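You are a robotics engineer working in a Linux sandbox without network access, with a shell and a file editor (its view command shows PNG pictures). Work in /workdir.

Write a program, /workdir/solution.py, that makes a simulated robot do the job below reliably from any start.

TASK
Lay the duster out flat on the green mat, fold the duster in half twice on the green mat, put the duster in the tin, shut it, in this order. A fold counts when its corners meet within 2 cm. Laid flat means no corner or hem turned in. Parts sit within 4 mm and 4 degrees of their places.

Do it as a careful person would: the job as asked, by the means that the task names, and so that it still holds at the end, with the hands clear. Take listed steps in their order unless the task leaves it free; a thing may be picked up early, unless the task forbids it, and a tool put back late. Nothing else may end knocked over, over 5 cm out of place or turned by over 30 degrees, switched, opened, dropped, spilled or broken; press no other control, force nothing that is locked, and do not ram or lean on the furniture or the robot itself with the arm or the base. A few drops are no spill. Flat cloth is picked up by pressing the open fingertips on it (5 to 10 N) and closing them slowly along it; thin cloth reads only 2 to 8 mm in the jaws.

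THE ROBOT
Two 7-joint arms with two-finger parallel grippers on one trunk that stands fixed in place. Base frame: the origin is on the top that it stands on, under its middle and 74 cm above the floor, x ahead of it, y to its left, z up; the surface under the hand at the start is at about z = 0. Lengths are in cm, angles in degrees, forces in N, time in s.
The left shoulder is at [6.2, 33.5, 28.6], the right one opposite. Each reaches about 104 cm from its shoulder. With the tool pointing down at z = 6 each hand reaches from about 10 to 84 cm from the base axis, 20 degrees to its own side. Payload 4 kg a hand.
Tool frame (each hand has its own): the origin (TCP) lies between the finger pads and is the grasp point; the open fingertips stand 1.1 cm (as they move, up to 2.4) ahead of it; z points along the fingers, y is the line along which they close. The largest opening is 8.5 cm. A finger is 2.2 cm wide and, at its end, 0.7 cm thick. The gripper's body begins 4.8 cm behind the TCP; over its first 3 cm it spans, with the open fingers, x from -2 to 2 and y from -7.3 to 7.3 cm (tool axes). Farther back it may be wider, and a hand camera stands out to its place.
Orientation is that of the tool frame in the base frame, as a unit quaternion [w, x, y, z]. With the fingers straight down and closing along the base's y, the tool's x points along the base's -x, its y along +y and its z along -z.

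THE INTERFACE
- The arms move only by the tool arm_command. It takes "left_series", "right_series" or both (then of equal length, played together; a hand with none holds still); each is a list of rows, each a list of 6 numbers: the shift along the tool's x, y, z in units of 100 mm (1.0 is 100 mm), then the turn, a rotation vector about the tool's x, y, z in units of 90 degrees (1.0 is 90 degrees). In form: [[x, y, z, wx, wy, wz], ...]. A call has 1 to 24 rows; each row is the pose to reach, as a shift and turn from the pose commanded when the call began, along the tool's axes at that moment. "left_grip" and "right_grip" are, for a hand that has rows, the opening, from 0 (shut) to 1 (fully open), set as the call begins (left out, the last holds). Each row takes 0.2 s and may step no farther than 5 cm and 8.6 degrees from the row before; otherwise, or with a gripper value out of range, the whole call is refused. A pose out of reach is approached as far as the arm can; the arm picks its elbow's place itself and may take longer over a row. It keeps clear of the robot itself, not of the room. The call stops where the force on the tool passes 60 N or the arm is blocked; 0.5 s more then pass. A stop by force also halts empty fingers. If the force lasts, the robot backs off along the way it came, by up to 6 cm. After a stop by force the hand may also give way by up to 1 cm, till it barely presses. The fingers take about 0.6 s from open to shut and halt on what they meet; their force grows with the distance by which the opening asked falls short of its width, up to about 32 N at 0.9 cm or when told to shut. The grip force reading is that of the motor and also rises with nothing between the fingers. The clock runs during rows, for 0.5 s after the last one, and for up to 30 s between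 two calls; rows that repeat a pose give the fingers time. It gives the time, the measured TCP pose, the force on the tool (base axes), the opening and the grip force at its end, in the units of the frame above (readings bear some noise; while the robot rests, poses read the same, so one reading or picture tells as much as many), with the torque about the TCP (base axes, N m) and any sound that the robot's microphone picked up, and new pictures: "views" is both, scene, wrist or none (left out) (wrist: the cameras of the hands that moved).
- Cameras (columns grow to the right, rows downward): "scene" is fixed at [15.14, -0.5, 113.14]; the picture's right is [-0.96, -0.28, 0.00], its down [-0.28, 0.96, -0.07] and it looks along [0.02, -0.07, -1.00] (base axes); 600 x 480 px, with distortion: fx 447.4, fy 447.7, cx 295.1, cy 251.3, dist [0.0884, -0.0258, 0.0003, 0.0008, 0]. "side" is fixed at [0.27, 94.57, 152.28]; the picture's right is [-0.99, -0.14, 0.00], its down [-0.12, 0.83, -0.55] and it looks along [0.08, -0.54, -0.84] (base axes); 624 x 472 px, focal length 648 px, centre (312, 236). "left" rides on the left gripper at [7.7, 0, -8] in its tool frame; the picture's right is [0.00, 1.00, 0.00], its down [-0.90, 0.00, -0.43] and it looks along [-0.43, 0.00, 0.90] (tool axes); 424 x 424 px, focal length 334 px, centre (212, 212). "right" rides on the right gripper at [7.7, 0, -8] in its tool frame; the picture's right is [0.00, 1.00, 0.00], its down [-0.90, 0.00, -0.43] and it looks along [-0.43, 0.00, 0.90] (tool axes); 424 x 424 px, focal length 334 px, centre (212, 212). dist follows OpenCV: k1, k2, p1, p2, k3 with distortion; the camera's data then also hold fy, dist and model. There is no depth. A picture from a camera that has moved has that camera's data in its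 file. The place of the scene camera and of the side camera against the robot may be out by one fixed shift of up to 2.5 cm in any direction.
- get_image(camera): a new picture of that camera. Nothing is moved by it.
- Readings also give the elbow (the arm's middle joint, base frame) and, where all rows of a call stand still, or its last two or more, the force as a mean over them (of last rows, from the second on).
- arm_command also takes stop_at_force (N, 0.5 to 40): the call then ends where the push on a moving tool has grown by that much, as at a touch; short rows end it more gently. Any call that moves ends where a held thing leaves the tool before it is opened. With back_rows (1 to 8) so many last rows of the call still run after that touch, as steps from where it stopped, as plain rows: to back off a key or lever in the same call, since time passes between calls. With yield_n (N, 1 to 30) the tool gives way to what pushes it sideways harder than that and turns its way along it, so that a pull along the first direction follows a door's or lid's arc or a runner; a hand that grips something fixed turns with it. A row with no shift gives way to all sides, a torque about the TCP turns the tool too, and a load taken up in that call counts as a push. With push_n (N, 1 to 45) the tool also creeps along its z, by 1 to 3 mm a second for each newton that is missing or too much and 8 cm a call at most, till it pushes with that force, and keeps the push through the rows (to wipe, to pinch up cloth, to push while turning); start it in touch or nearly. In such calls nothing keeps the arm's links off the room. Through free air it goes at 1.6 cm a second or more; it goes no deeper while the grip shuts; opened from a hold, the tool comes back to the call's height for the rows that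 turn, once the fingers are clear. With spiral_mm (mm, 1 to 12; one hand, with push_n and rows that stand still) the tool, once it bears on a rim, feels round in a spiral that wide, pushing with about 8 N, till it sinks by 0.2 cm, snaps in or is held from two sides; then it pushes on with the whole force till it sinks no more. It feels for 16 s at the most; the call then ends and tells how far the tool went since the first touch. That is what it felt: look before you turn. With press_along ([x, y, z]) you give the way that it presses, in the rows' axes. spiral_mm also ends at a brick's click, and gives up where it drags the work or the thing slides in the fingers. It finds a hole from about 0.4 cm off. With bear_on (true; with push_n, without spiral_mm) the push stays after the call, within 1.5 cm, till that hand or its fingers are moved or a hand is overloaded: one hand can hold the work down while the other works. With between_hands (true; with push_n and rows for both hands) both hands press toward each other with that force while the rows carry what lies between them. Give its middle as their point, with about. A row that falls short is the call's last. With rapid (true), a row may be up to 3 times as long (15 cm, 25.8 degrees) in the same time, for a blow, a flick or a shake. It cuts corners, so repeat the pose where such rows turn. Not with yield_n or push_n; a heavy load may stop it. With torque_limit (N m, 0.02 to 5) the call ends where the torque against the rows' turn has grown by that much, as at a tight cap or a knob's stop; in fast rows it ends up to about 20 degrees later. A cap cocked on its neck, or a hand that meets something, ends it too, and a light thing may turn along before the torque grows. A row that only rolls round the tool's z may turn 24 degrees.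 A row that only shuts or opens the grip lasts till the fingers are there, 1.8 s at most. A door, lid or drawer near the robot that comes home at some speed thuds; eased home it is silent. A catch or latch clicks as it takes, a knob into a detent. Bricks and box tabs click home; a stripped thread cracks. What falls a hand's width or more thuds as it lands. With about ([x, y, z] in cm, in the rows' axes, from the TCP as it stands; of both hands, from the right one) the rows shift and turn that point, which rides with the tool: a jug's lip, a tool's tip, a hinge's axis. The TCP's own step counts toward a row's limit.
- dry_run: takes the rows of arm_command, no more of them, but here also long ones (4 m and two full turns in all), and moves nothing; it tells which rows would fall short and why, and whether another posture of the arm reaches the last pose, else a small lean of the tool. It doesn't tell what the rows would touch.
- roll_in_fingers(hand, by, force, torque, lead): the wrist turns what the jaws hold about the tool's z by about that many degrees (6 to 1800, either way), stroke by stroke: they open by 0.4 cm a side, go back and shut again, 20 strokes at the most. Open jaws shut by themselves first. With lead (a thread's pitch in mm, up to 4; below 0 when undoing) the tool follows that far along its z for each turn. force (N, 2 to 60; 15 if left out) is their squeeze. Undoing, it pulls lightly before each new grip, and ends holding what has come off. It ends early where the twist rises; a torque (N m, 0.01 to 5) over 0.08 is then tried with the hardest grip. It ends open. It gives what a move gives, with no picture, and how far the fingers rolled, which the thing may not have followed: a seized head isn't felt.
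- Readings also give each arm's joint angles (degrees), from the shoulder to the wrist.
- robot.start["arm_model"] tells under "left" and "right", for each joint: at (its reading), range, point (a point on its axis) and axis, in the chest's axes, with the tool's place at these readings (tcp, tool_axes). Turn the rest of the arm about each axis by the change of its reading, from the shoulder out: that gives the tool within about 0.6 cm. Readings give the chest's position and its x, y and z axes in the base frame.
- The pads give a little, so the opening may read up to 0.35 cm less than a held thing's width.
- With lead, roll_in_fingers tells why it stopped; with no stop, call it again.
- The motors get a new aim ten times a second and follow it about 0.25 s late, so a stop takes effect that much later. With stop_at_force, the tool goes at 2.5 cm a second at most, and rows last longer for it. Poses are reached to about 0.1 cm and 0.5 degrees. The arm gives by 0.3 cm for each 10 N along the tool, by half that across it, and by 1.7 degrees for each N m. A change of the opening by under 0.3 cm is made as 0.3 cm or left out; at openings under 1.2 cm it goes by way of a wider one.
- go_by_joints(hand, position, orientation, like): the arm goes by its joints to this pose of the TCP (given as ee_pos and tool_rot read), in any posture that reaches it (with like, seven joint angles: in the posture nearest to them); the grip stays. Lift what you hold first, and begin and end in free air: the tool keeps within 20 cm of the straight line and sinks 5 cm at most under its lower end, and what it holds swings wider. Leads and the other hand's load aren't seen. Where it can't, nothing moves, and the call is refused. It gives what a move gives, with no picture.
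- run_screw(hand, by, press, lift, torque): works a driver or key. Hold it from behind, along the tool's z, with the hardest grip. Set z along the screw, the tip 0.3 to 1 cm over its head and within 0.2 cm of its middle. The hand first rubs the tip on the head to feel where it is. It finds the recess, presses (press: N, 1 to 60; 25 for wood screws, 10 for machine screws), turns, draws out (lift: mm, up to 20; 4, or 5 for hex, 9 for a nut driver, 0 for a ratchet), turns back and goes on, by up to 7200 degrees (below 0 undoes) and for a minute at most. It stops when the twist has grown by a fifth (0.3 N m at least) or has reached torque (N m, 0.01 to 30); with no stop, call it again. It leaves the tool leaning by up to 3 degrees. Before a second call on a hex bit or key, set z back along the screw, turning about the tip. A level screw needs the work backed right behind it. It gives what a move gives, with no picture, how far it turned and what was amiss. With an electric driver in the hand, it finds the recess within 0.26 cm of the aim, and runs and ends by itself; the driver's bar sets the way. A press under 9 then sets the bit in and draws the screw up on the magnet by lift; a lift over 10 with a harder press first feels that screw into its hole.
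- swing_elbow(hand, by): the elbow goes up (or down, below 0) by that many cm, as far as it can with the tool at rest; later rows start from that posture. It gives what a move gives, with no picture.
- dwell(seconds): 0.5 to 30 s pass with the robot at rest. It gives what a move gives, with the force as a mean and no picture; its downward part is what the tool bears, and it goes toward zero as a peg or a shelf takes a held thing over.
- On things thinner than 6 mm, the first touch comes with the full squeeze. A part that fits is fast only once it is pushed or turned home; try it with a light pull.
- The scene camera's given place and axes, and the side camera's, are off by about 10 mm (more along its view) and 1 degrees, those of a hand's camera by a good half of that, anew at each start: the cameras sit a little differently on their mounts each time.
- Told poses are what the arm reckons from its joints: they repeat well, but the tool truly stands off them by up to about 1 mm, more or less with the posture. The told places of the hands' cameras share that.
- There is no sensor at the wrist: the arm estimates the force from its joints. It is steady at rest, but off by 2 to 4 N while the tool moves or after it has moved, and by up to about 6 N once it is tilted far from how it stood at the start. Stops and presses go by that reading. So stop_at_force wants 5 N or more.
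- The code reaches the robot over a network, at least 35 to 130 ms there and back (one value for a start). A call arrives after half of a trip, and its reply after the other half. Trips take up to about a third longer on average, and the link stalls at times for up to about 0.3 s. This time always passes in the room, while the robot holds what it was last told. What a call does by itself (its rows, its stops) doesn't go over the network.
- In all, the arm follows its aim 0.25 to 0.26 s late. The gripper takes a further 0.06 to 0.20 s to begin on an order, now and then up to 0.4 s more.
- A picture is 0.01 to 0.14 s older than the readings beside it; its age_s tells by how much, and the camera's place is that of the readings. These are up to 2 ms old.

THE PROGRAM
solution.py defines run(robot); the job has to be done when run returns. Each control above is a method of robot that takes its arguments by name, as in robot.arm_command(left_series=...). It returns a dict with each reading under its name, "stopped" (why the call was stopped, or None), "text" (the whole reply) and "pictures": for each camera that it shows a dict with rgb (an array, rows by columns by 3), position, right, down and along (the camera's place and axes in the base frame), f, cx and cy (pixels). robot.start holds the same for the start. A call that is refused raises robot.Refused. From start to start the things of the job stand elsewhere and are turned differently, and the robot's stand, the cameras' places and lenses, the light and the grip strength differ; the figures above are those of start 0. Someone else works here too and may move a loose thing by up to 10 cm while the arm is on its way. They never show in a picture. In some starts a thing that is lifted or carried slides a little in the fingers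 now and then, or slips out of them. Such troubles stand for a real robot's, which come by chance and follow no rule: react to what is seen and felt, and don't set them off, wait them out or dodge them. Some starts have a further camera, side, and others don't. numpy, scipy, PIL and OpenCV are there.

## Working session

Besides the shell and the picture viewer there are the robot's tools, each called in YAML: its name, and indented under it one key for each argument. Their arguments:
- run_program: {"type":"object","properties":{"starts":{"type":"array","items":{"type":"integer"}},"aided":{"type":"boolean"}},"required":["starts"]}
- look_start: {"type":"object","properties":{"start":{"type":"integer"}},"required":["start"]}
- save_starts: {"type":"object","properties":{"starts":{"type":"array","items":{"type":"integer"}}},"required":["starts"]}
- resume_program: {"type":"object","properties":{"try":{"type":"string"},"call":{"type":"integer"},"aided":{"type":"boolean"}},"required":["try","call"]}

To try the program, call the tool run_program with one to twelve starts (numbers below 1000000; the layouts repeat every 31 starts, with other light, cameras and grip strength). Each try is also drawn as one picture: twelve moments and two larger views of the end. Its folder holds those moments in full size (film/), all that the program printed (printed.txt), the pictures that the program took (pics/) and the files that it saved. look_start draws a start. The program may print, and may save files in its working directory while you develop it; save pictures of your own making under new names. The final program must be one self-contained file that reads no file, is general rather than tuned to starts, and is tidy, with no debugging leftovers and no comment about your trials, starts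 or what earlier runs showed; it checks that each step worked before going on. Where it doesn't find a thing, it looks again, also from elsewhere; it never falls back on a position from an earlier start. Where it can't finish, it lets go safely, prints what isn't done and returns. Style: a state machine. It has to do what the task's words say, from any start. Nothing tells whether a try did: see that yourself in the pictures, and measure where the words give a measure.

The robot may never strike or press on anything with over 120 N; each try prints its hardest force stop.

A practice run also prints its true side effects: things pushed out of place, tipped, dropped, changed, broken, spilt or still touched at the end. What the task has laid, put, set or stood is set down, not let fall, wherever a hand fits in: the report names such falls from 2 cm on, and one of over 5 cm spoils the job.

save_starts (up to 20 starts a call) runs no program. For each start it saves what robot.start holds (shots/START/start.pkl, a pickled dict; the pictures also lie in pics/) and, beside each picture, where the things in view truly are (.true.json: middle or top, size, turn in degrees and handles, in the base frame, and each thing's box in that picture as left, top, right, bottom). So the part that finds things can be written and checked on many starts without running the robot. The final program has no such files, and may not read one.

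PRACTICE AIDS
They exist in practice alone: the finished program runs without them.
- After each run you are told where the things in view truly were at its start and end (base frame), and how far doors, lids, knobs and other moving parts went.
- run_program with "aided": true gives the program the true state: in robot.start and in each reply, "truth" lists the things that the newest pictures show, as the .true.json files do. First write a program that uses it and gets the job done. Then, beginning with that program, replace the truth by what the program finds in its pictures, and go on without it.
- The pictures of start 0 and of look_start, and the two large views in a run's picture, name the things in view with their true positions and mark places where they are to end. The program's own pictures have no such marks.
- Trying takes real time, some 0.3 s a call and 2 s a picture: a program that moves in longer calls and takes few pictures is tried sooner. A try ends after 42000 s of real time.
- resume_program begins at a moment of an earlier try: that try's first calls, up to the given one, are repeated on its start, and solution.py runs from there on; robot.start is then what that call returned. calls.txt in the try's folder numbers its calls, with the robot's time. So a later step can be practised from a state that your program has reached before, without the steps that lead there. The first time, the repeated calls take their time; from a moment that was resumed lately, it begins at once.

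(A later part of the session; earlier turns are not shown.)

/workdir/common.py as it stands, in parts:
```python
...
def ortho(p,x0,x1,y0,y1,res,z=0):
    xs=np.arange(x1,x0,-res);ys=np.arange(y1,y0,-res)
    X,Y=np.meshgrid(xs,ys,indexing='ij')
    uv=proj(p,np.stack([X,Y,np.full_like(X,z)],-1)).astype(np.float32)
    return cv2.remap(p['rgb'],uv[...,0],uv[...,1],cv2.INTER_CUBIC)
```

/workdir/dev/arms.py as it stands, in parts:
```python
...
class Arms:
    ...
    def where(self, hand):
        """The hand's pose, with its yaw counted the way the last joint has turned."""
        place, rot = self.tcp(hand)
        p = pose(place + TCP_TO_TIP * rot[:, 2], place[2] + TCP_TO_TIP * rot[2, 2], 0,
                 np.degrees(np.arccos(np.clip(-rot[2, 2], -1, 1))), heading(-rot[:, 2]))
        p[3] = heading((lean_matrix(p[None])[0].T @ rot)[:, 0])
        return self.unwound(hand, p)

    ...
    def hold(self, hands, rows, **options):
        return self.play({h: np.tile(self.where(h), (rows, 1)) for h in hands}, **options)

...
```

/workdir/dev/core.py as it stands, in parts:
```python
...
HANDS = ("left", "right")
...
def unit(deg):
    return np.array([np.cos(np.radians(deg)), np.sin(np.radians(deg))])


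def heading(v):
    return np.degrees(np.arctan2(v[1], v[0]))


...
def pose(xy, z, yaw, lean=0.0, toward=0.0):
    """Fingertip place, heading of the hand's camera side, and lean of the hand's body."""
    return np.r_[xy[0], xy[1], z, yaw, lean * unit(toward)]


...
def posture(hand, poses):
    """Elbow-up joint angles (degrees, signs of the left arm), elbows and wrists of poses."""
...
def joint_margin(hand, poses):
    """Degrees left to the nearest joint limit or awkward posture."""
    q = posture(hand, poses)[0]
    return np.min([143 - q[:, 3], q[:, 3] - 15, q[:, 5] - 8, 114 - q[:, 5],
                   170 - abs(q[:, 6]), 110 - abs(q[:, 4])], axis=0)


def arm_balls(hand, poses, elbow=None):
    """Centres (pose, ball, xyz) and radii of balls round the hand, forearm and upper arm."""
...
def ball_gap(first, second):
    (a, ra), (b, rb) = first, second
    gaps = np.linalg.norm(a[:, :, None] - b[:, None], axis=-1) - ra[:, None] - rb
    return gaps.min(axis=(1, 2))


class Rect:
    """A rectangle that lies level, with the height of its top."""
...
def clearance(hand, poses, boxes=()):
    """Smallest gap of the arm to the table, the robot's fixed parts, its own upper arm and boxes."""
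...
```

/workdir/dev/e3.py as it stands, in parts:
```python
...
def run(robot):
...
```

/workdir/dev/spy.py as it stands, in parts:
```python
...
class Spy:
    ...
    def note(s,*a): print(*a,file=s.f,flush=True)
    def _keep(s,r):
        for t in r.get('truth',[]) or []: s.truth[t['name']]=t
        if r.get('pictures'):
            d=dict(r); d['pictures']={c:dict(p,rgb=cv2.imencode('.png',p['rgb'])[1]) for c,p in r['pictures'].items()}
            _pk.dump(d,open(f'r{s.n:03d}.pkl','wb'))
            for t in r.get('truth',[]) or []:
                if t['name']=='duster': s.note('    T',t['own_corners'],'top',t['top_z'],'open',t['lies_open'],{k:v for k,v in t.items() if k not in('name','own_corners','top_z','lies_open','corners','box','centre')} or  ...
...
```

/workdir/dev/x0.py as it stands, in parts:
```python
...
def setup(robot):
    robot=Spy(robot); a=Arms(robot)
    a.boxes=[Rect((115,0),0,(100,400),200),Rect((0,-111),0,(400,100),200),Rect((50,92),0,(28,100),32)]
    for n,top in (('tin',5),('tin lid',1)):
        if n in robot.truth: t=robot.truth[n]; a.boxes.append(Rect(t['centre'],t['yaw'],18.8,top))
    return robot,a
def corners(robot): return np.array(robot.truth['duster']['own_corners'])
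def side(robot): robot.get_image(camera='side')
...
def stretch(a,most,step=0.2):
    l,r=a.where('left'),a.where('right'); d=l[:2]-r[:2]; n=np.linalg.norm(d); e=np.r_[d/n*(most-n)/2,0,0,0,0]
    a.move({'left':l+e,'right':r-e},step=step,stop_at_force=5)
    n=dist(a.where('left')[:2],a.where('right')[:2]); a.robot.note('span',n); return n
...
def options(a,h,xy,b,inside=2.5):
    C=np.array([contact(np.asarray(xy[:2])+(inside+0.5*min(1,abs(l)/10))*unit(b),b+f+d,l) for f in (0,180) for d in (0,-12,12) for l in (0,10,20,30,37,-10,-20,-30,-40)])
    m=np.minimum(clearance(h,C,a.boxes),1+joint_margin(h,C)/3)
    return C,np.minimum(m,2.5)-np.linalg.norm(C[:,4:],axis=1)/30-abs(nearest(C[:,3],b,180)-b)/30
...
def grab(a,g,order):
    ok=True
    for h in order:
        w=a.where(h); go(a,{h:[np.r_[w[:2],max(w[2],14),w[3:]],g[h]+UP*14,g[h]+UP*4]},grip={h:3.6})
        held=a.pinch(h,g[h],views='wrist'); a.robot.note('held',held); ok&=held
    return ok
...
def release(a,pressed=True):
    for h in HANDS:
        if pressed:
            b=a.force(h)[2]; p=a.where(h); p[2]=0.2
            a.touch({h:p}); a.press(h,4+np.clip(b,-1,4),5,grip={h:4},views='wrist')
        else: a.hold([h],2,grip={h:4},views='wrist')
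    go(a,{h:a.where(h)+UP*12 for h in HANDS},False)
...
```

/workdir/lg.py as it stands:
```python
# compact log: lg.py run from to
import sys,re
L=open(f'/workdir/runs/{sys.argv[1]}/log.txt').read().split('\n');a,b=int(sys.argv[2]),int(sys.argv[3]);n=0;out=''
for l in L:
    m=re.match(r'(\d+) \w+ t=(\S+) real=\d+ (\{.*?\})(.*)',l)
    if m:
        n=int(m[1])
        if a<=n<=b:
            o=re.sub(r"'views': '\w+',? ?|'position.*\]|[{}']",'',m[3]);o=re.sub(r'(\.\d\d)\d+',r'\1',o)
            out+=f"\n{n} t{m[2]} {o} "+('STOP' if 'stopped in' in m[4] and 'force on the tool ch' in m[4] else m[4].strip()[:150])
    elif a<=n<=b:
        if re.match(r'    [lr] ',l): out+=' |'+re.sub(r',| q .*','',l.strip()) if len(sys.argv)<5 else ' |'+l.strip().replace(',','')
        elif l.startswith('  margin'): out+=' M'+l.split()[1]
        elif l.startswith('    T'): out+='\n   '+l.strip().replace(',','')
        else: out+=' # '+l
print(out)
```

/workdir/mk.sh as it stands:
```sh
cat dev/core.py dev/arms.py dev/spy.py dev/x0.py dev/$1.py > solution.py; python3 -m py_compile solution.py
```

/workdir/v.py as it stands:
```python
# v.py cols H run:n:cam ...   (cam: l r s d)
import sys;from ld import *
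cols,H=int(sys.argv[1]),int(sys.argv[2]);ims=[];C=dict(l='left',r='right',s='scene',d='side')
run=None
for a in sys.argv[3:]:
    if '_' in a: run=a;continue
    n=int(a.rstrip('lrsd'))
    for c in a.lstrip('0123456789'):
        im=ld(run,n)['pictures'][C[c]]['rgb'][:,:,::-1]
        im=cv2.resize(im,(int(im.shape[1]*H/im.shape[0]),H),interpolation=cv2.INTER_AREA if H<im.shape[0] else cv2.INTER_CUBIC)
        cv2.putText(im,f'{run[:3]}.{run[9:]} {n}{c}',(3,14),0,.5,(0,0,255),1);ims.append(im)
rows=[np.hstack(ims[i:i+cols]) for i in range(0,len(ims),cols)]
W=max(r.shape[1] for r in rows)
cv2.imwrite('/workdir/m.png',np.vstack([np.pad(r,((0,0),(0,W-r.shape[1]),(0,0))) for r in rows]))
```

```bash
cd /workdir; python3 lg.py 009_start3 0 40; python3 lg.py 009_start34 14 40; ls runs/009_start3/*.pkl runs/009_start34/*.pkl | xargs -n1 basename | tr '\n' ' '
```

```text
   T [[6.0 -12.4 0.1] [7.4 -27.2 0.3] [13.6 -26.5 0.1] [16.1 -3.4 0.2]] top 5.2 open 0.4
1 t12.2 hand: right,   |r [40.03 -29.98 30.26] F [2.0 -1.8 0.4] w 8.52 0.1 # pair 0.8 1.1 1.9 [15. -7.  1. 61. 15. 26.] [ 14. -24.   1.  64.  13.  27.] M3.2
2 t17.7 left_grip: 0.42  |l [25.91 -3.95 21.56] F [0.9 -1.5 0.5] w 3.6 0.1
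3 t22.8 left_grip: 0.42  |l [15.41 -5.83 6.69] F [0.8 0.7 0.6] w 3.6 0.1
4 t23.8 left_grip: 0.42  |l [15.44 -5.97 3.78] F [1.0 -0.5 0.6] w 3.6 0.1
   T [[6.0 -12.4 0.1] [7.4 -27.2 0.3] [13.6 -26.5 0.1] [16.1 -3.4 0.2]] top 5.2 open 0.4
5 t25.4 stop_at_force: 5 STOP |l [15.42 -5.94 2.65] F [0.2 -1.1 1.7] w 3.6 0.0
6 t26.6 push_n: 8.1  |l [15.43 -5.96 2.62] F [0.7 -0.3 8.7] w 3.6 1.1
7 t29.4 left_grip: 0.0, push_n: 8.1  |l [15.43 -5.98 2.68] F [0.5 0.6 8.7] w 0.2 33.3
   T [[6.0 -12.4 0.1] [7.4 -27.2 0.3] [14.2 -26.4 0.1] [15.8 -4.3 1.8]] top 5.1 open 0.38 # held True M2.7
8 t34.6 right_grip: 0.42  |r [14.47 -23.29 6.69] F [1.0 -1.4 2.0] w 3.56 0.2
9 t35.6 right_grip: 0.42  |r [14.57 -23.29 3.67] F [1.2 1.5 0.9] w 3.56 0.0
   T [[6.0 -12.4 0.1] [7.4 -27.2 0.3] [14.2 -26.4 0.1] [15.8 -4.3 1.8]] top 5.1 open 0.38
10 t37.2 stop_at_force: 5 STOP |r [14.5 -23.22 2.69] F [1.8 1.7 2.3] w 3.56 0.3
11 t38.4 push_n: 8.4  |r [14.5 -23.22 2.66] F [1.8 2.0 10.5] w 3.6 0.8
12 t45.0 right_grip: 0.0, push_n: 8.4  |r [14.48 -23.21 2.77] F [1.4 1.8 8.0] w 0.24 8.8
   T [[6.0 -12.4 0.1] [7.3 -27.4 0.3] [13.2 -25.9 0.3] [15.9 -4.3 1.8]] top 5.2 open 0.36 # held True M2.1
13 t51.0   |l [29.79 13.57 33.21] F [-1.4 1.3 1.2] w 0.16 33.2 |r [14.01 2.54 33.16] F [-0.1 -1.2 -1.7] w 0.24 8.9
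   T [[31.2 10.6 6.2] [17.5 1.6 8.6] [13.6 1.2 29.5] [32.3 13.5 32.7]] top 32.7 open 0.2
14 t53.8 stop_at_force: 5 STOP |l [31.24 14.53 33.18] F [-0.4 0.6 1.7] w 0.16 32.8 |r [12.71 1.49 33.1] F [2.6 1.4 -1.7] w 0.24 8.8 # span 22.637845718595123
15 t54.8   |l [31.24 14.53 33.18] F [-0.4 0.6 1.6] w 0.16 32.8 |r [12.71 1.49 33.09] F [2.6 1.4 -1.7] w 0.24 8.1
   T [[33.1 12.1 6.2] [12.4 -1.5 8.8] [12.3 0.2 29.5] [33.9 13.9 32.7]] top 32.7 open 0.14
16 t58.6 rapid: True  |l [31.2 14.49 33.2] F [-0.9 1.0 0.9] w 0.16 32.1 |r [12.71 1.55 33.12] F [1.2 2.0 -0.9] w 0.24 8.7
   T [[33.2 12.0 6.2] [11.7 -0.8 8.8] [12.3 0.3 29.5] [33.9 13.8 32.7]] top 32.7 open 0.14 M3.2
17 t62.4   |l [17.91 32.46 27.3] F [-1.9 -0.7 2.1] w 0.16 32.9 |r [-0.45 19.53 27.24] F [0.9 1.0 0.2] w 0.24 8.8
18 t63.6   |l [17.95 32.42 27.35] F [-1.5 -0.9 2.1] w 0.16 33.3 |r [-0.44 19.51 27.26] F [0.9 1.1 0.3] w 0.24 8.2
   T [[19.5 30.9 0.4] [-0.4 16.6 3.3] [-0.9 18.7 23.5] [20.7 31.8 26.7]] top 26.7 open 0.15 M2.3
19 t69.3   |l [31.51 13.19 3.77] F [-0.2 -0.5 0.8] w 0.16 32.7 |r [13.56 0.35 3.91] F [-1.0 2.0 2.2] w 0.24 8.8
   T [[19.4 31.8 0.3] [2.3 15.6 0.6] [12.0 -0.7 0.5] [34.1 12.3 3.4]] top 3.4 open 0.75
20 t70.8 stop_at_force: 5 STOP |l [31.48 13.11 2.83] F [-0.8 0.5 4.6] w 0.16 33.2
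21 t72.8 left_grip: 0.47, push_n: 4.8  |l [31.53 13.15 2.62] F [0.1 0.9 4.3] w 4.08 0.5
   T [[19.5 31.9 0.3] [2.3 15.6 0.6] [12.0 -0.7 0.6] [35.2 11.3 1.3]] top 3.2 open 0.76
22 t74.2 stop_at_force: 5 STOP |r [13.57 0.41 3.21] F [0.4 1.6 -0.6] w 0.24 9.4
23 t76.2 right_grip: 0.47, push_n: 4.5  |r [13.55 0.35 2.75] F [-0.4 1.1 5.4] w 4.04 0.7
   T [[19.5 31.9 0.3] [2.3 15.6 0.6] [11.8 -1.0 0.3] [35.2 11.3 1.3]] top 3.1 open 0.77 M2.4
24 t78.0   |l [31.46 13.21 14.67] F [-0.4 1.1 1.4] w 4.04 0.0 |r [13.55 0.3 14.56] F [0.4 0.2 -3.2] w 4.04 0.0 M2.6
25 t83.4 right_grip: 1.0  |l [45.0 25.06 32.24] F [-0.4 0.5 1.1] w 4.04 0.0 |r [27.5 13.13 34.16] F [0.8 -0.4 -1.1] w 8.52 0.1
   T [[19.5 31.9 0.3] [2.3 15.6 0.6] [11.8 -1.0 0.3] [35.3 11.3 1.2]] top 3.1 open 0.77
26 tNone camera: side 
   T [[19.5 31.9 0.3] [2.3 15.6 0.6] [11.8 -1.0 0.3] [35.3 11.3 1.2]] top 3.1 open 0.77 # 

14 t47.7 stop_at_force: 5 STOP |l [30.78 14.06 33.21] F [-2.4 -1.0 0.7] w 0.21 21.7 |r [13.04 1.79 33.11] F [2.8 1.2 0.1] w 0.23 10.6 # span 21.531402613798857
15 t48.7   |l [30.78 14.06 33.22] F [-2.3 -1.0 0.7] w 0.21 21.6 |r [13.04 1.79 33.11] F [2.9 1.2 0.1] w 0.23 11.3
   T [[32.6 12.0 7.5] [16.8 -0.4 9.1] [12.7 -0.3 29.5] [32.8 13.8 32.6]] top 32.6 open 0.15
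16 t52.5 rapid: True  |l [30.74 14.0 33.18] F [-1.7 -2.6 -1.5] w 0.21 21.6 |r [12.99 1.78 33.12] F [0.6 1.4 -1.2] w 0.23 11.2
   T [[32.4 12.0 7.4] [16.2 -0.2 9.0] [12.6 -0.3 29.5] [32.7 13.8 32.5]] top 32.5 open 0.15 M7.1
17 t55.5   |l [37.37 -4.42 28.41] F [-2.2 -0.5 0.0] w 0.21 21.7 |r [17.98 -13.33 28.34] F [2.5 1.3 -0.2] w 0.23 10.5
18 t56.7   |l [37.36 -4.41 28.43] F [-2.1 -0.6 -0.1] w 0.21 21.5 |r [17.98 -13.33 28.35] F [2.5 1.2 -0.2] w 0.23 11.7
   T [[38.2 -6.6 2.7] [20.5 -14.4 4.2] [17.6 -15.4 24.8] [39.5 -4.7 27.7]] top 27.7 open 0.15 M2.3
19 t60.7   |l [28.08 15.25 16.26] F [-0.5 -1.4 1.6] w 0.21 21.6 |r [8.93 6.25 16.22] F [0.2 0.0 -1.3] w 0.23 11.2
20 t64.2   |l [22.15 29.94 3.65] F [-0.7 0.0 2.4] w 0.21 21.8 |r [1.9 20.3 3.7] F [1.3 -0.1 0.0] w 0.23 10.6
   T [[33.5 11.4 0.3] [8.1 0.8 0.3] [0.8 19.4 0.3] [24.4 28.1 1.9]] top 3.2 open 0.79
21 t65.4 stop_at_force: 5 STOP |l [22.14 29.88 3.21] F [1.0 -0.1 1.9] w 0.21 21.4
22 t67.4 left_grip: 0.47, push_n: 6.4  |l [22.22 29.98 3.03] F [-0.1 2.0 4.9] w 4.12 0.5
   T [[33.6 12.0 0.3] [8.2 0.8 0.3] [0.8 19.4 0.3] [25.7 28.6 0.7]] top 3.3 open 0.78
23 t68.8 stop_at_force: 5 STOP |r [1.88 20.39 3.11] F [-2.6 0.6 0.5] w 0.23 10.6
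24 t70.8 right_grip: 0.47, push_n: 4.0  |r [1.89 20.35 3.11] F [-1.7 -1.1 4.1] w 4.05 0.1
   T [[33.6 12.0 0.3] [8.2 0.8 0.3] [1.0 18.9 0.3] [25.7 28.6 0.5]] top 2.6 open 0.78 M3.0
25 t72.6   |l [22.24 30.04 15.02] F [0.1 0.5 0.6] w 4.0 0.0 |r [1.91 20.29 15.01] F [-0.8 -0.7 -1.4] w 4.05 0.0 M2.6
26 t76.2 right_grip: 1.0  |l [34.09 27.49 23.92] F [-0.2 0.9 -1.1] w 4.0 0.1 |r [15.1 16.6 24.99] F [-2.0 0.5 -0.4] w 8.51 0.0
27 t79.4 right_grip: 1.0  |l [44.93 25.01 32.35] F [1.3 -0.6 -0.2] w 4.0 0.0 |r [27.29 13.08 34.3] F [-2.0 0.1 -1.8] w 8.51 0.1
   T [[33.6 12.0 0.3] [8.2 0.8 0.3] [0.5 18.9 1.2] [24.4 27.4 2.1]] top 2.7 open 0.79
28 tNone camera: side 
   T [[33.6 12.0 0.3] [8.2 0.8 0.3] [0.5 18.9 1.2] [24.4 27.4 2.1]] top 2.7 open 0.79 # 
r000.pkl r004.pkl r007.pkl r009.pkl r012.pkl r013.pkl r015.pkl r016.pkl r018.pkl r019.pkl r021.pkl r023.pkl r025.pkl r026.pkl r000.pkl r004.pkl r007.pkl r009.pkl r012.pkl r013.pkl r015.pkl r016.pkl r018.pkl r020.pkl r022.pkl r024.pkl r027.pkl r028.pkl 
```

```bash
cd /workdir; python3 v.py 4 400 009_start3 4l 7l 9r 12r 15lr 16lr 19lr 21l 23r 25rs 009_start34 27rs
```

```text
(no output)
```

View /workdir/m.png

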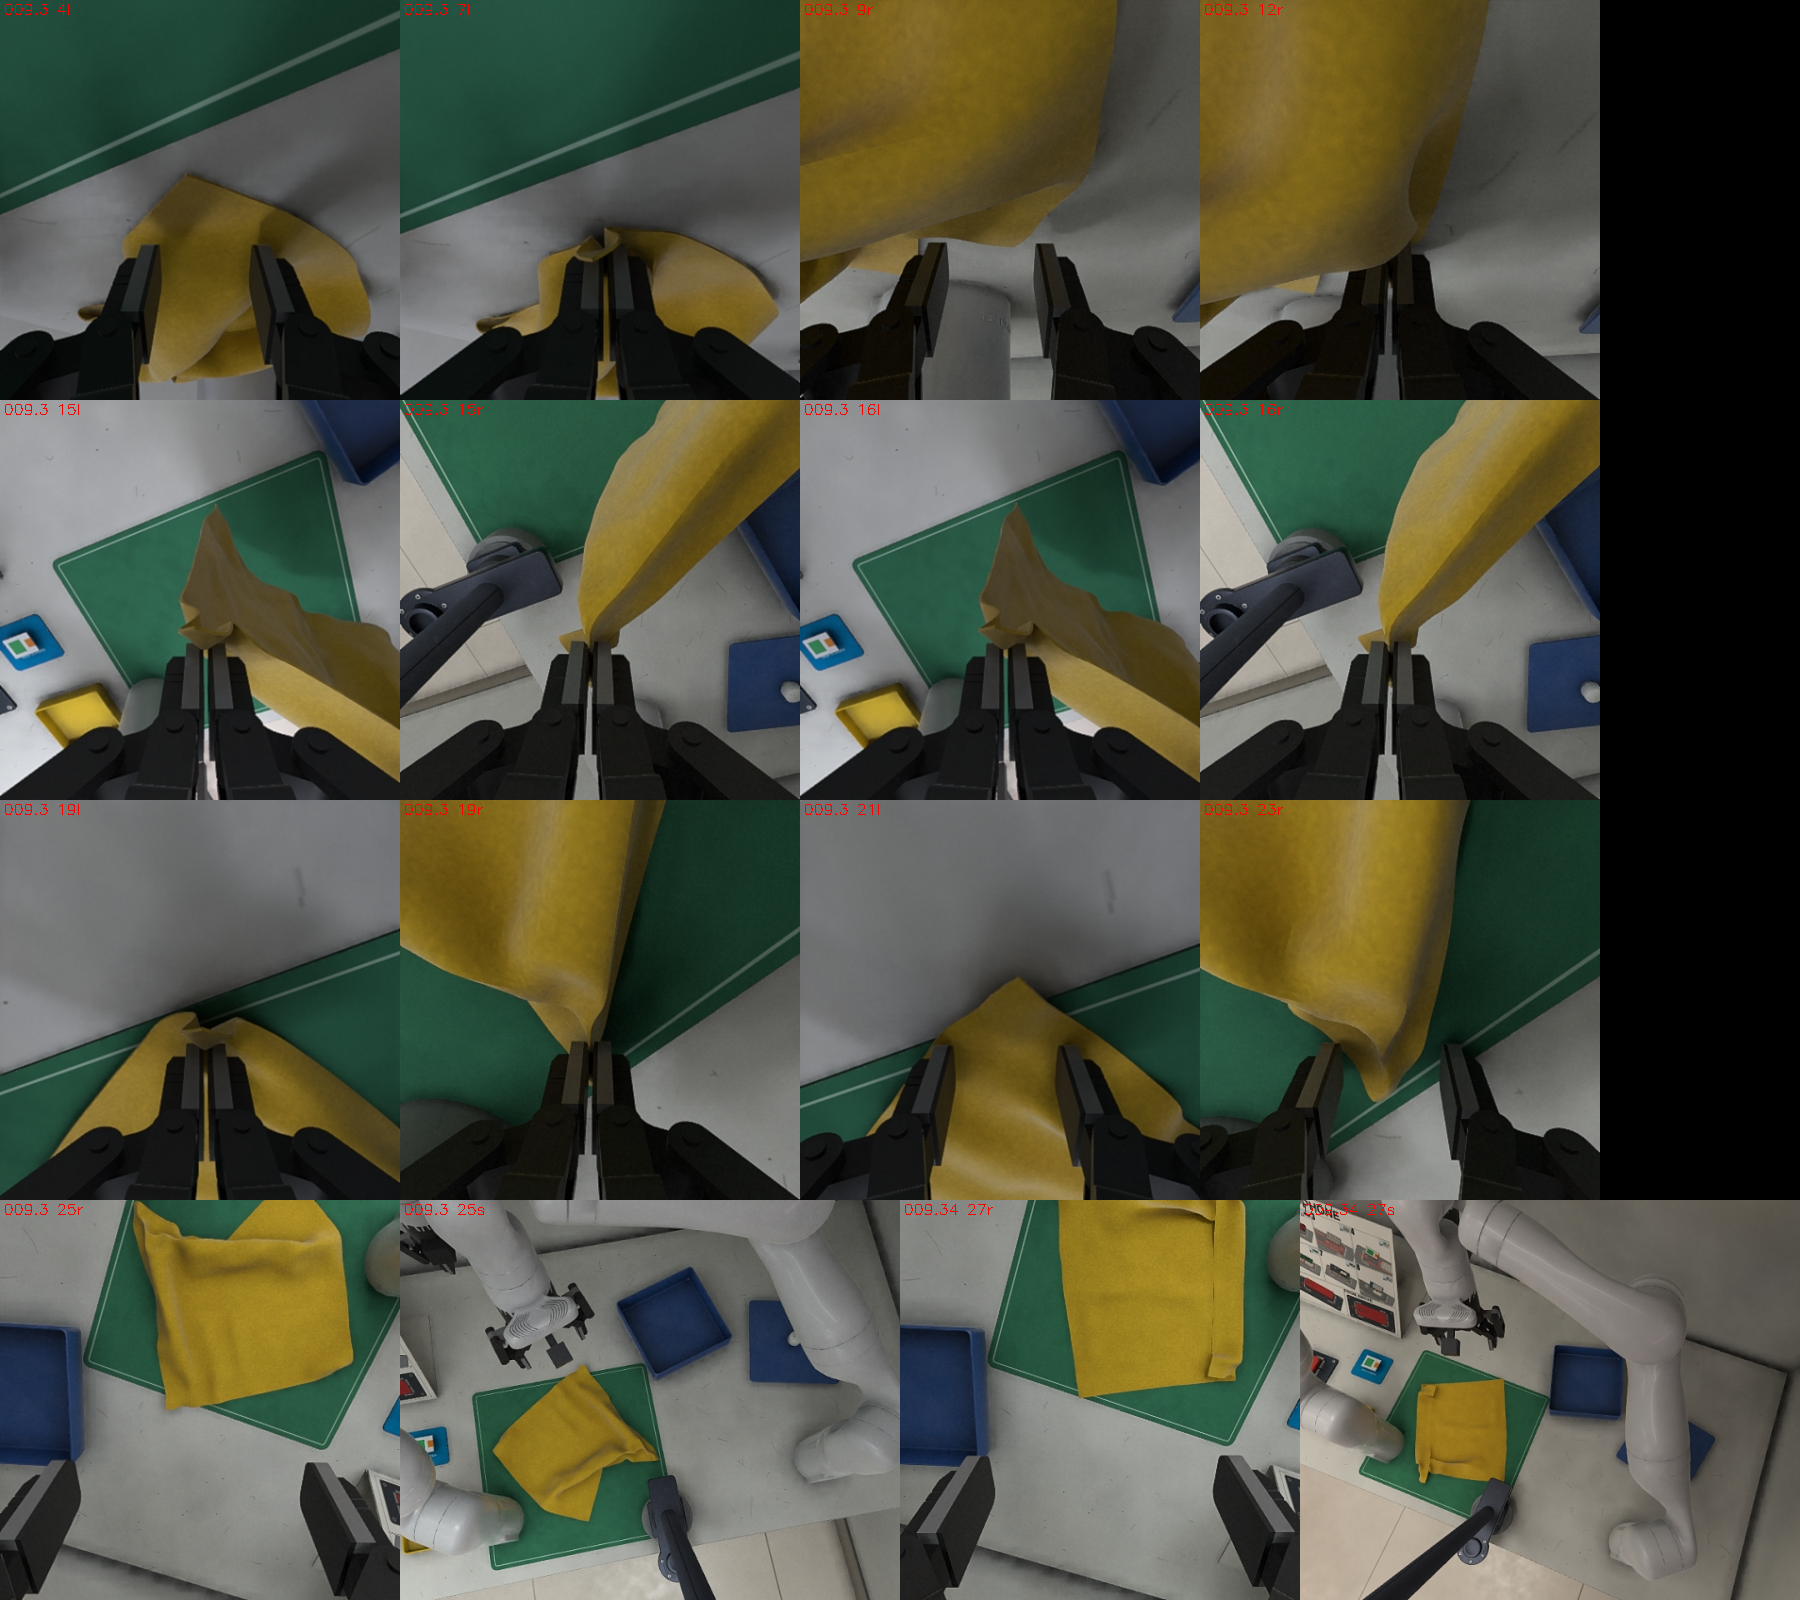

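```bash
cd /workdir; cat > o.py <<'E'
# o.py run:n:cam ... ortho views of the mat, x up, y left
import sys;from ld import *;from common import ortho,proj
C=dict(l='left',r='right',s='scene',d='side');ims=[];res=float(sys.argv[2]);cols=int(sys.argv[1])
x0,x1,y0,y1=-6,40,-8,40
for a in sys.argv[3:]:
    if a.startswith('@'): x0,x1,y0,y1=map(float,a[1:].split(','));continue
    if '_' in a: run=a;continue
    n=int(a.rstrip('lrsd'));d=ld(run,n)
    for c in a.lstrip('0123456789'):
        im=ortho(d['pictures'][C[c]],x0,x1,y0,y1,res,0.3)[:,:,::-1].copy()
        for t in d.get('truth',[]):
            if t['name']=='duster':
                for i,p in enumerate(t['own_corners']):
                    q=(int((y1-p[1])/res),int((x1-p[0])/res));cv2.circle(im,q,3,(0,0,255),-1);cv2.putText(im,str(i),q,0,.5,(255,255,255),1)
        cv2.putText(im,f'{run[:3]}.{run[9:]} {n}{c}',(3,14),0,.5,(0,0,255),1);ims.append(im)
rows=[np.hstack(ims[i:i+cols]) for i in range(0,len(ims),cols)]
W=max(r.shape[1] for r in rows)
cv2.imwrite('/workdir/m.png',np.vstack([np.pad(r,((0,0),(0,W-r.shape[1]),(0,0))) for r in rows]))
E
python3 o.py 3 0.08 009_start34 27rs 28d 009_start3 25rs 26d
```

```text
(no output)
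```

View /workdir/m.png

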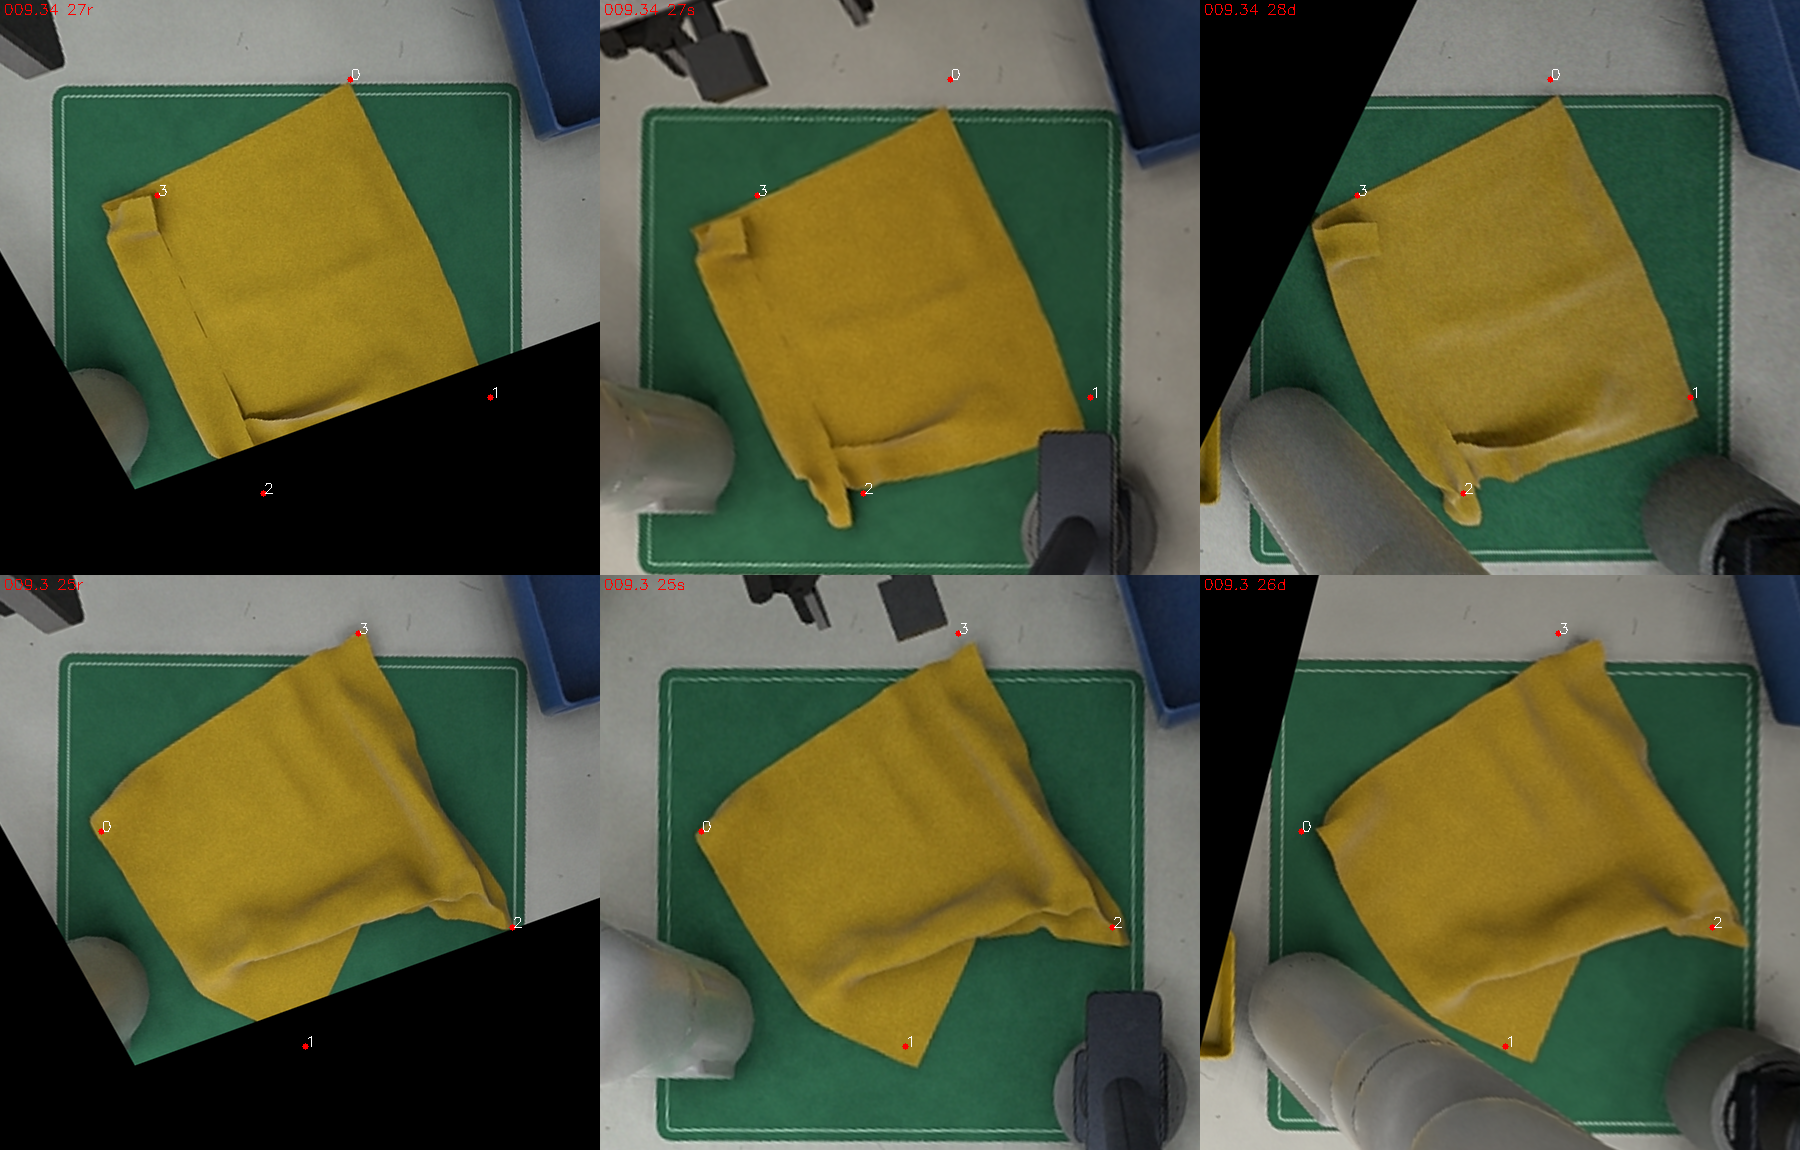

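```bash
cd /workdir; cat >> dev/x0.py <<'E'
def hem_options(a,h,xy,inward,over=1.3):
    C=[]
    for f in (0,180):
        for l in (0,8,15,22,30,37,-8,-15,-22,-30,-40):
            yaw=inward+f; s=np.radians(l); out=np.cos(np.radians(f))*l<0
            depth=over-1.1*np.cos(s) if not out else 0.6+1.1*np.cos(s)
            C.append(pose(np.asarray(xy[:2])+depth*unit(inward),0.3+1.1*abs(np.sin(s)),yaw,l,yaw))
    C=np.array(C)
    m=np.minimum(clearance(h,C,a.boxes),1+joint_margin(h,C)/3)
    return C,np.minimum(m,2.5)-np.linalg.norm(C[:,4:],axis=1)/30
def pair2(a,O,ends=None):
    (L,sl),(R,sr)=O
    i,j=np.divmod(np.arange(len(L)*len(R)),len(R))
    gap=ball_gap(arm_balls('left',L[i]),arm_balls('right',R[j]))
    sc=sl[i]+sr[j]+np.minimum(gap,2.5)
    if ends is not None:
        for h,P in (('left',L[i]),('right',R[j])):
            q7=posture(h,P)[0][:,6]
            sc-=np.maximum(abs(q7-ends)-150,0)/10
    k=sc.argmax(); a.robot.note('pair',sl[i[k]].round(1),sr[j[k]].round(1),gap[k].round(1),L[i[k]].round(),R[j[k]].round())
    return {'left':L[i[k]],'right':R[j[k]]}
class Bar:
    def __init__(s,a):
        s.a=a; s.g={h:a.where(h) for h in HANDS}; d=s.g['left'][:2]-s.g['right'][:2]
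        s.head=heading(d); s.span=np.linalg.norm(d); s.mid=(s.g['left'][:2]+s.g['right'][:2])/2
    def at(s,xy,z,head=None):
        head=s.head if head is None else head; t=head-s.head; o={}
        for h,k in (('left',1),('right',-1)):
            g=s.g[h]; o[h]=pose(np.asarray(xy)+k*s.span/2*unit(head),z,g[3]+t,np.linalg.norm(g[4:]),heading(g[4:])+t)
        return o
    def go(s,L,fixed=False,**k):
        P=[s.at(*w) for w in L]; return go(s.a,{h:[p[h] for p in P] for h in HANDS},fixed,**k)
def survey(a,see=True):
    go(a,{'left':pose([45,25],30,0),'right':pose([29,13],36,200,10,20)},views='both',grip={'right':8.5})
def centre(robot): return corners(robot)[:,:2].mean(0)
E
cat > dev/e4.py <<'E'
def flat_pass(robot,a,i,j):
    c=corners(robot)[:,:2]; th=heading(c[i]-c[j])
    g=pair2(a,[options(a,'left',c[i],th+135,2.3),options(a,'right',c[j],th+45,2.3)])
    if not grab(a,g,('right','left')): return False
    b=Bar(a); T=Rect((17.3,15.0),12,28)
    b.go([(b.mid+[1,0],4),(T.at(3,-4),18),(T.at(3,-2),32,12)],views='wrist',step=2.5)
    b.span=stretch(a,28)-0.3
    b.go([(T.at(4,-16),30,12),(T.at(4,-10),22,12),(T.at(0,0),17,12),(T.at(0,12),14,12)],views='wrist',step=2.5)
    b.go([(T.at(0,14),22,12),(T.at(0,14),29,12)],step=2); a.hold(HANDS,3,views='wrist')
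    b.go([(T.at(0,13),26,12),(T.at(0,7),23,12),(T.at(0,0),18,12),(T.at(0,-8),9,12),(T.at(0,-12.6),3,12),(T.at(0,-12.1),1.5,12)],step=2,views='wrist')
    release(a); survey(a); return True
def run(robot):
    robot,a=setup(robot)
    flat_pass(robot,a,0,1)
E
sh mk.sh e4
```

```text
(no output)
```

resume_program:
  try: "009_start34"
  call: 27
  aided: true

```text
start 34: the program ran to its end; ended at 252 s after 43 calls; force stops 0; side effects: none; picture: runs/010_start34/film.png
truly, at the start (base frame, cm): duster middle [9.8, -16.3, 1.7], its own corners [[6.0, -12.4, 0.1], [7.4, -27.2, 0.3], [13.6, -26.5, 0.1], [16.1, -3.4, 0.2]], 40% lying open; green mat top [15.0, 17.0, 0.2], turned -90.0 degrees; tin top [40.0, -9.5, 0.4], turned 107.0 degrees; tin middle [40.0, -9.5, 2.5], turned 107.0 degrees; tin lid middle [31.8, -34.5, 1.8], turned 77.0 degrees
truly, at the end (base frame, cm): duster middle [32.8, 19.9, 1.2], its own corners [[36.3, 6.4, 1.3], [23.3, 27.6, 0.3], [38.7, 18.4, 0.1], [32.0, 20.8, 0.3]], 37% lying open; green mat top [15.0, 17.0, 0.2], turned -90.0 degrees; tin top [40.0, -9.5, 0.4], turned 107.0 degrees; tin middle [40.0, -9.5, 2.5], turned 107.0 degrees; tin lid middle [31.8, -34.5, 1.8], turned 77.0 degrees; new screen middle [24.0, 46.5, 1.3], turned -90.0 degrees; screen rest middle [23.5, 46.5, 0.6], turned -90.0 degrees
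```

```bash
cd /workdir; python3 lg.py 010_start34 0 40 x
```

```text
   T [[33.6 12.0 0.3] [8.2 0.8 0.3] [0.5 18.9 1.2] [24.4 27.4 2.1]] top 2.7 open 0.79 # pair 2.5 1.0 3.6 [ 31.  13.   0. 159.  -0.   0.] [ 9.  3.  1. 69. 11. 28.] M1.6
1 t84.6 right_grip: 0.42  |r [15.34 6.91 22.6] F [-1.2 0.6 -0.8] w 3.63 0.0 q [53 39 -37 78 13 90 22] e [22 -12 61]
2 t88.6 right_grip: 0.42  |r [9.48 3.77 6.7] F [-1.2 0.2 -2.3] w 3.63 0.0 q [66 50 -23 90 10 72 -23] e [20 -4 55]
3 t89.6 right_grip: 0.42  |r [9.32 3.77 3.83] F [-0.6 -0.6 -1.9] w 3.63 0.1 q [67 53 -23 91 10 68 -23] e [20 -2 54]
   T [[33.6 12.0 0.3] [8.2 0.8 0.3] [0.5 18.9 1.2] [24.4 27.4 2.1]] top 2.7 open 0.79
4 t91.0 stop_at_force: 5 STOP |r [9.42 3.77 2.83] F [-1.0 1.3 -1.1] w 3.63 0.7 q [67 54 -22 91 11 67 -23] e [20 -2 53]
5 t92.2 push_n: 6.5  |r [9.37 3.8 2.77] F [-0.7 -0.8 9.4] w 3.68 1.2 q [66 54 -22 91 11 67 -23] e [20 -2 53]
6 t98.8 right_grip: 0.0, push_n: 6.5  |r [9.43 3.95 2.85] F [-1.8 2.9 5.5] w 0.23 5.1 q [67 54 -22 90 11 67 -23] e [20 -2 53]
   T [[32.6 10.9 0.3] [8.1 0.8 0.9] [0.3 19.0 1.4] [24.4 27.0 2.0]] top 2.7 open 0.76 # held True M2.6
7 t102.8 left_grip: 0.42  |l [37.4 18.3 23.6] F [-0.2 -1.9 0.1] w 3.61 0.0 q [1 12 -28 109 7 61 80] e [14 33 70]
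8 t107.2 left_grip: 0.42  |l [31.57 12.79 6.48] F [0.0 0.8 -0.2] w 3.61 0.1 q [13 32 -34 127 36 31 127] e [28 29 64]
9 t108.2 left_grip: 0.42  |l [31.37 12.77 3.5] F [-0.9 0.2 -0.2] w 3.61 0.1 q [17 36 -29 128 42 25 122] e [30 26 63]
   T [[32.6 10.9 0.3] [8.1 0.8 0.9] [0.3 19.0 1.4] [24.4 27.0 2.0]] top 2.7 open 0.76
10 t109.6 stop_at_force: 5 STOP |l [31.45 12.87 2.64] F [-0.6 -0.7 2.4] w 3.61 0.1 q [18 37 -27 129 43 23 120] e [30 26 62]
11 t110.8 push_n: 7.3  |l [31.44 12.79 2.61] F [-2.5 -0.4 8.5] w 3.63 1.0 q [18 37 -27 129 43 23 120] e [30 26 62]
12 t117.5 left_grip: 0.0, push_n: 7.3  |l [31.33 12.63 2.72] F [-2.6 -3.8 6.6] w 0.23 10.6 q [18 37 -27 129 43 23 120] e [30 26 62]
   T [[32.9 11.9 0.3] [8.1 0.8 0.7] [0.3 19.0 1.4] [24.3 26.5 2.2]] top 2.7 open 0.73 # held True M2.0
13 t120.2  stopped in row 7 (right hand): the held thing left the tool; the commanded pose is now the measured one |l [31.6 12.88 2.96] F [-0.4 -1.1 0.2] w 0.23 10.0 q [25 34 -17 130 29 18 90] e [28 24 63] |r [9.56 3.93 3.23] F [-1.5 0.0 -0.6] w 0.05 0.1 q [67 54 -22 91 11 68 -23] e [20 -2 54]
14 t123.4 stop_at_force: 5  |l [33.06 13.52 2.94] F [1.2 -0.5 -1.3] w 0.23 10.3 q [22 35 -18 128 29 20 93] e [29 25 63] |r [8.04 3.21 3.23] F [-0.4 -0.4 -1.3] w 0.05 0.0 q [68 53 -23 93 10 66 -24] e [19 -2 54] # span 27.850401052718986 M-1.0
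15 t129.8   |l [36.92 5.39 25.88] F [1.1 -0.4 0.1] w 0.23 10.5 q [8 23 -47 94 18 69 134] e [22 32 67] |r [10.86 -0.65 25.69] F [-0.8 0.6 -2.8] w 0.05 0.1 q [58 29 -25 88 0 92 -23] e [17 -16 66]
16 t135.0   |l [37.27 4.97 27.54] F [-0.5 0.9 -0.2] w 0.23 10.2 q [28 15 -13 95 -1 66 -20] e [16 28 69] |r [11.02 -1.0 27.35] F [-3.3 0.3 -1.8] w 0.05 0.0 q [58 28 -25 87 0 95 -24] e [17 -17 66]
17 t140.3   |l [38.1 4.39 30.86] F [-0.8 0.0 -0.1] w 0.23 10.1 q [40 18 10 86 -14 80 -150] e [16 25 68] |r [11.44 -0.65 30.71] F [-0.5 -0.6 -1.5] w 0.05 0.1 q [57 26 -24 82 -1 100 -25] e [16 -18 66]
18 t145.5   |l [36.61 9.23 24.24] F [-0.6 -0.4 1.4] w 0.23 10.2 q [27 15 -12 102 3 63 -29] e [16 28 69] |r [10.26 4.36 23.8] F [-2.0 -0.1 -1.3] w 0.05 0.1 q [62 36 -24 80 0 93 -27] e [18 -12 63]
19 t150.7   |l [36.46 9.47 23.92] F [-0.3 -1.0 -0.4] w 0.23 10.7 q [3 20 -45 102 15 64 129] e [20 33 68] |r [10.03 4.77 23.69] F [-2.3 -0.1 -1.5] w 0.05 0.0 q [63 36 -24 80 0 93 -28] e [18 -11 63]
20 t155.9   |l [33.76 12.8 22.09] F [-0.3 -1.4 -1.0] w 0.23 9.9 q [20 8 -23 117 10 50 8] e [11 32 70] |r [7.9 7.99 21.79] F [-0.1 -0.1 -0.8] w 0.05 0.2 q [67 40 -23 75 0 92 -31] e [17 -8 61]
21 t160.9   |l [31.58 16.72 20.24] F [-0.4 -0.2 -0.4] w 0.23 10.1 q [11 -1 -8 133 -22 37 -78] e [5 34 71] |r [5.66 11.04 20.1] F [0.2 -1.4 -3.6] w 0.05 0.1 q [68 40 -24 78 0 83 -32] e [17 -8 61]
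22 t167.7  ['left hand out of reach, approached as far as the arm can: row 20 (row 20: joint 4 at its end (1 is at the shoulder); short by 1.7 cm and 0.0 degrees |l [28.81 25.44 17.43] F [-0.4 -0.2 0.7] w 0.23 10.4 q [-77 -26 -58 145 -50 49 -94] e [1 14 66] |r [2.58 20.3 16.98] F [0.1 -1.1 -2.3] w 0.05 0.1 q [69 32 -22 98 -8 38 -48] e [14 -13 64]
   T [[30.4 24.5 15.1] [30.1 10.1 2.1] [41.2 2.9 2.2] [24.8 11.5 0.3]] top 15.8 open 0.29 M-0.4
23 t169.9  ['right hand out of reach, approached as far as the arm can: row 7 (row 7: the arm would meet the other arm; short by 0.6 cm and 3.0 degrees)'] |l [27.53 31.24 23.46] F [-0.8 -0.5 0.0] w 0.23 10.7 q [-76 -26 -36 137 -36 64 -89] e [1 15 66] |r [1.34 24.21 22.8] F [-1.3 -1.1 -0.2] w 0.05 0.0 q [83 26 -11 93 -3 39 -61] e [9 -15 66]
24 t171.1   |l [27.52 31.22 23.43] F [-0.6 -0.3 0.1] w 0.23 9.8 q [-76 -26 -36 137 -36 64 -89] e [1 15 66] |r [1.35 24.2 22.82] F [-1.3 -1.1 -0.3] w 0.05 0.1 q [83 26 -11 93 -4 39 -61] e [9 -15 66]
   T [[29.1 30.2 21.2] [22.1 20.8 0.3] [41.4 16.3 2.4] [19.4 22.3 2.7]] top 21.8 open 0.26 M0.6
25 t178.9   |l [27.56 30.44 27.25] F [0.0 -0.1 0.0] w 0.23 9.8 q [-2 -19 -15 129 4 59 -14] e [-8 33 68] |r [1.37 24.13 27.2] F [-0.9 -1.0 -1.9] w 0.05 0.0 q [81 25 -15 86 2 50 -44] e [9 -15 67]
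26 t184.3   |l [27.24 30.29 28.04] F [-0.2 0.1 -1.6] w 0.23 10.6 q [53 -26 10 134 28 63 122] e [-5 48 66] |r [1.38 24.24 27.96] F [-1.0 -0.4 -1.0] w 0.05 0.1 q [80 28 -17 79 2 58 -38] e [10 -14 66]
27 t189.6   |l [27.5 29.31 27.57] F [-0.2 0.8 -0.8] w 0.23 9.5 q [21 -25 -4 134 13 54 49] e [-10 40 67] |r [1.73 23.14 27.64] F [0.3 -0.9 -0.2] w 0.05 0.0 q [79 27 -18 82 1 57 -36] e [10 -15 66]
28 t194.8   |l [27.94 28.09 26.93] F [0.0 0.2 -1.1] w 0.23 10.7 q [-40 -29 -32 132 -20 58 -71] e [-11 20 65] |r [1.94 21.81 26.98] F [-1.3 0.0 -0.6] w 0.05 0.0 q [78 25 -18 85 1 56 -36] e [10 -16 67]
29 t200.0   |l [29.48 22.45 23.36] F [-0.6 -1.0 -1.1] w 0.23 10.0 q [-32 -12 -40 130 -18 51 -94] e [-2 29 70] |r [3.16 16.19 23.37] F [-0.9 -1.4 -0.9] w 0.05 0.2 q [76 26 -18 90 0 59 -34] e [11 -16 67]
30 t205.2   |l [29.61 21.19 22.54] F [0.4 0.2 -1.4] w 0.23 10.4 q [6 -9 -20 132 -1 43 47] e [-1 34 70] |r [3.53 15.13 22.54] F [0.0 -0.1 1.4] w 0.05 0.0 q [76 27 -18 88 0 63 -34] e [11 -15 66]
31 t210.4   |l [29.67 19.97 21.78] F [-0.4 -0.2 0.3] w 0.23 10.3 q [26 -8 -10 134 9 41 141] e [1 36 70] |r [3.67 14.37 21.92] F [-1.0 -0.6 -0.8] w 0.05 0.1 q [76 30 -18 86 0 67 -34] e [12 -13 65]
32 t215.6   |l [30.16 19.27 21.0] F [0.4 -0.1 -0.8] w 0.23 9.9 q [3 -6 -20 134 -11 38 -1] e [1 34 70] |r [4.17 13.34 20.96] F [-1.0 0.1 -1.7] w 0.05 0.1 q [73 32 -19 85 -3 70 -30] e [13 -12 64]
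33 t220.8   |l [30.48 18.43 19.99] F [-0.4 -1.1 -0.4] w 0.23 10.3 q [-12 -2 -27 134 -24 38 -138] e [4 33 71] |r [4.46 12.43 20.03] F [-0.6 -0.9 -0.9] w 0.05 0.1 q [71 35 -19 83 -4 75 -29] e [14 -10 63]
34 t226.0   |l [31.12 15.37 16.59] F [0.3 0.0 -1.3] w 0.23 9.9 q [-17 7 -42 136 -16 25 -15] e [10 35 70] |r [5.1 9.69 16.53] F [0.0 0.2 -1.3] w 0.05 0.3 q [71 39 -18 84 -4 76 -28] e [15 -8 61]
35 t231.2   |l [31.8 12.36 13.13] F [0.2 -0.1 0.5] w 0.23 9.9 q [-19 24 -61 136 39 19 63] e [21 39 67] |r [5.9 7.27 12.56] F [-0.8 -0.4 -3.9] w 0.05 0.1 q [71 55 -17 72 -4 94 -28] e [18 -1 53]
36 t235.4  ["right hand out of reach, approached as far as the arm can: row 18 (row 18: the arm would meet the robot's body; short by 0.8 cm and 5.0 degrees)"] |l [32.96 6.1 6.03] F [-0.8 0.9 -1.4] w 0.23 10.4 q [11 45 -56 122 67 47 100] e [35 28 59] |r [7.17 2.08 6.09] F [-2.5 0.2 -3.2] w 0.05 0.0 q [68 53 -13 89 -6 75 -32] e [19 -2 54]
   T [[33.8 5.8 3.8] [23.1 27.5 0.3] [38.7 18.4 0.1] [32.0 20.8 0.3]] top 5.7 open 0.36
37 t237.7 stop_at_force: 5 STOP |l [33.02 6.15 3.09] F [-0.4 1.2 1.9] w 0.23 10.7 q [14 48 -52 123 73 44 95] e [36 26 57]
38 t239.7 left_grip: 0.47, push_n: 3.0  |l [33.01 6.16 2.71] F [0.6 0.7 1.7] w 4.05 0.0 q [14 49 -52 123 74 44 94] e [37 26 57]
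   T [[36.1 7.6 0.7] [23.3 27.6 0.3] [38.7 18.4 0.1] [32.0 20.8 0.3]] top 5.6 open 0.37
39 t240.5 stop_at_force: 5 ["right hand out of reach, approached as far as the arm can: row 1 (row 1: the arm would meet the robot's body; short by 0.4 cm and 0.0 degrees)"] |r [7.15 2.1 6.1] F [-2.1 0.2 -2.6] w 0.05 0.1 q [68 53 -13 89 -6 75 -32] e [19 -2 54]
40 t241.6 right_grip: 0.47, push_n: 3.0 stopped in row 1 (right hand): the arm was blocked (hand on the robot's body); the commanded pose is now the m ["right hand out of reach, approached a |r [7.24 2.13 6.04] F [0.9 0.6 -2.8] w 4.07 0.1 q [68 53 -13 89 -6 75 -32] e [19 -2 54]
   T [[36.1 7.6 0.7] [23.3 27.6 0.3] [38.7 18.4 0.1] [32.0 20.8 0.3]] top 5.6 open 0.37 M-0.6
```

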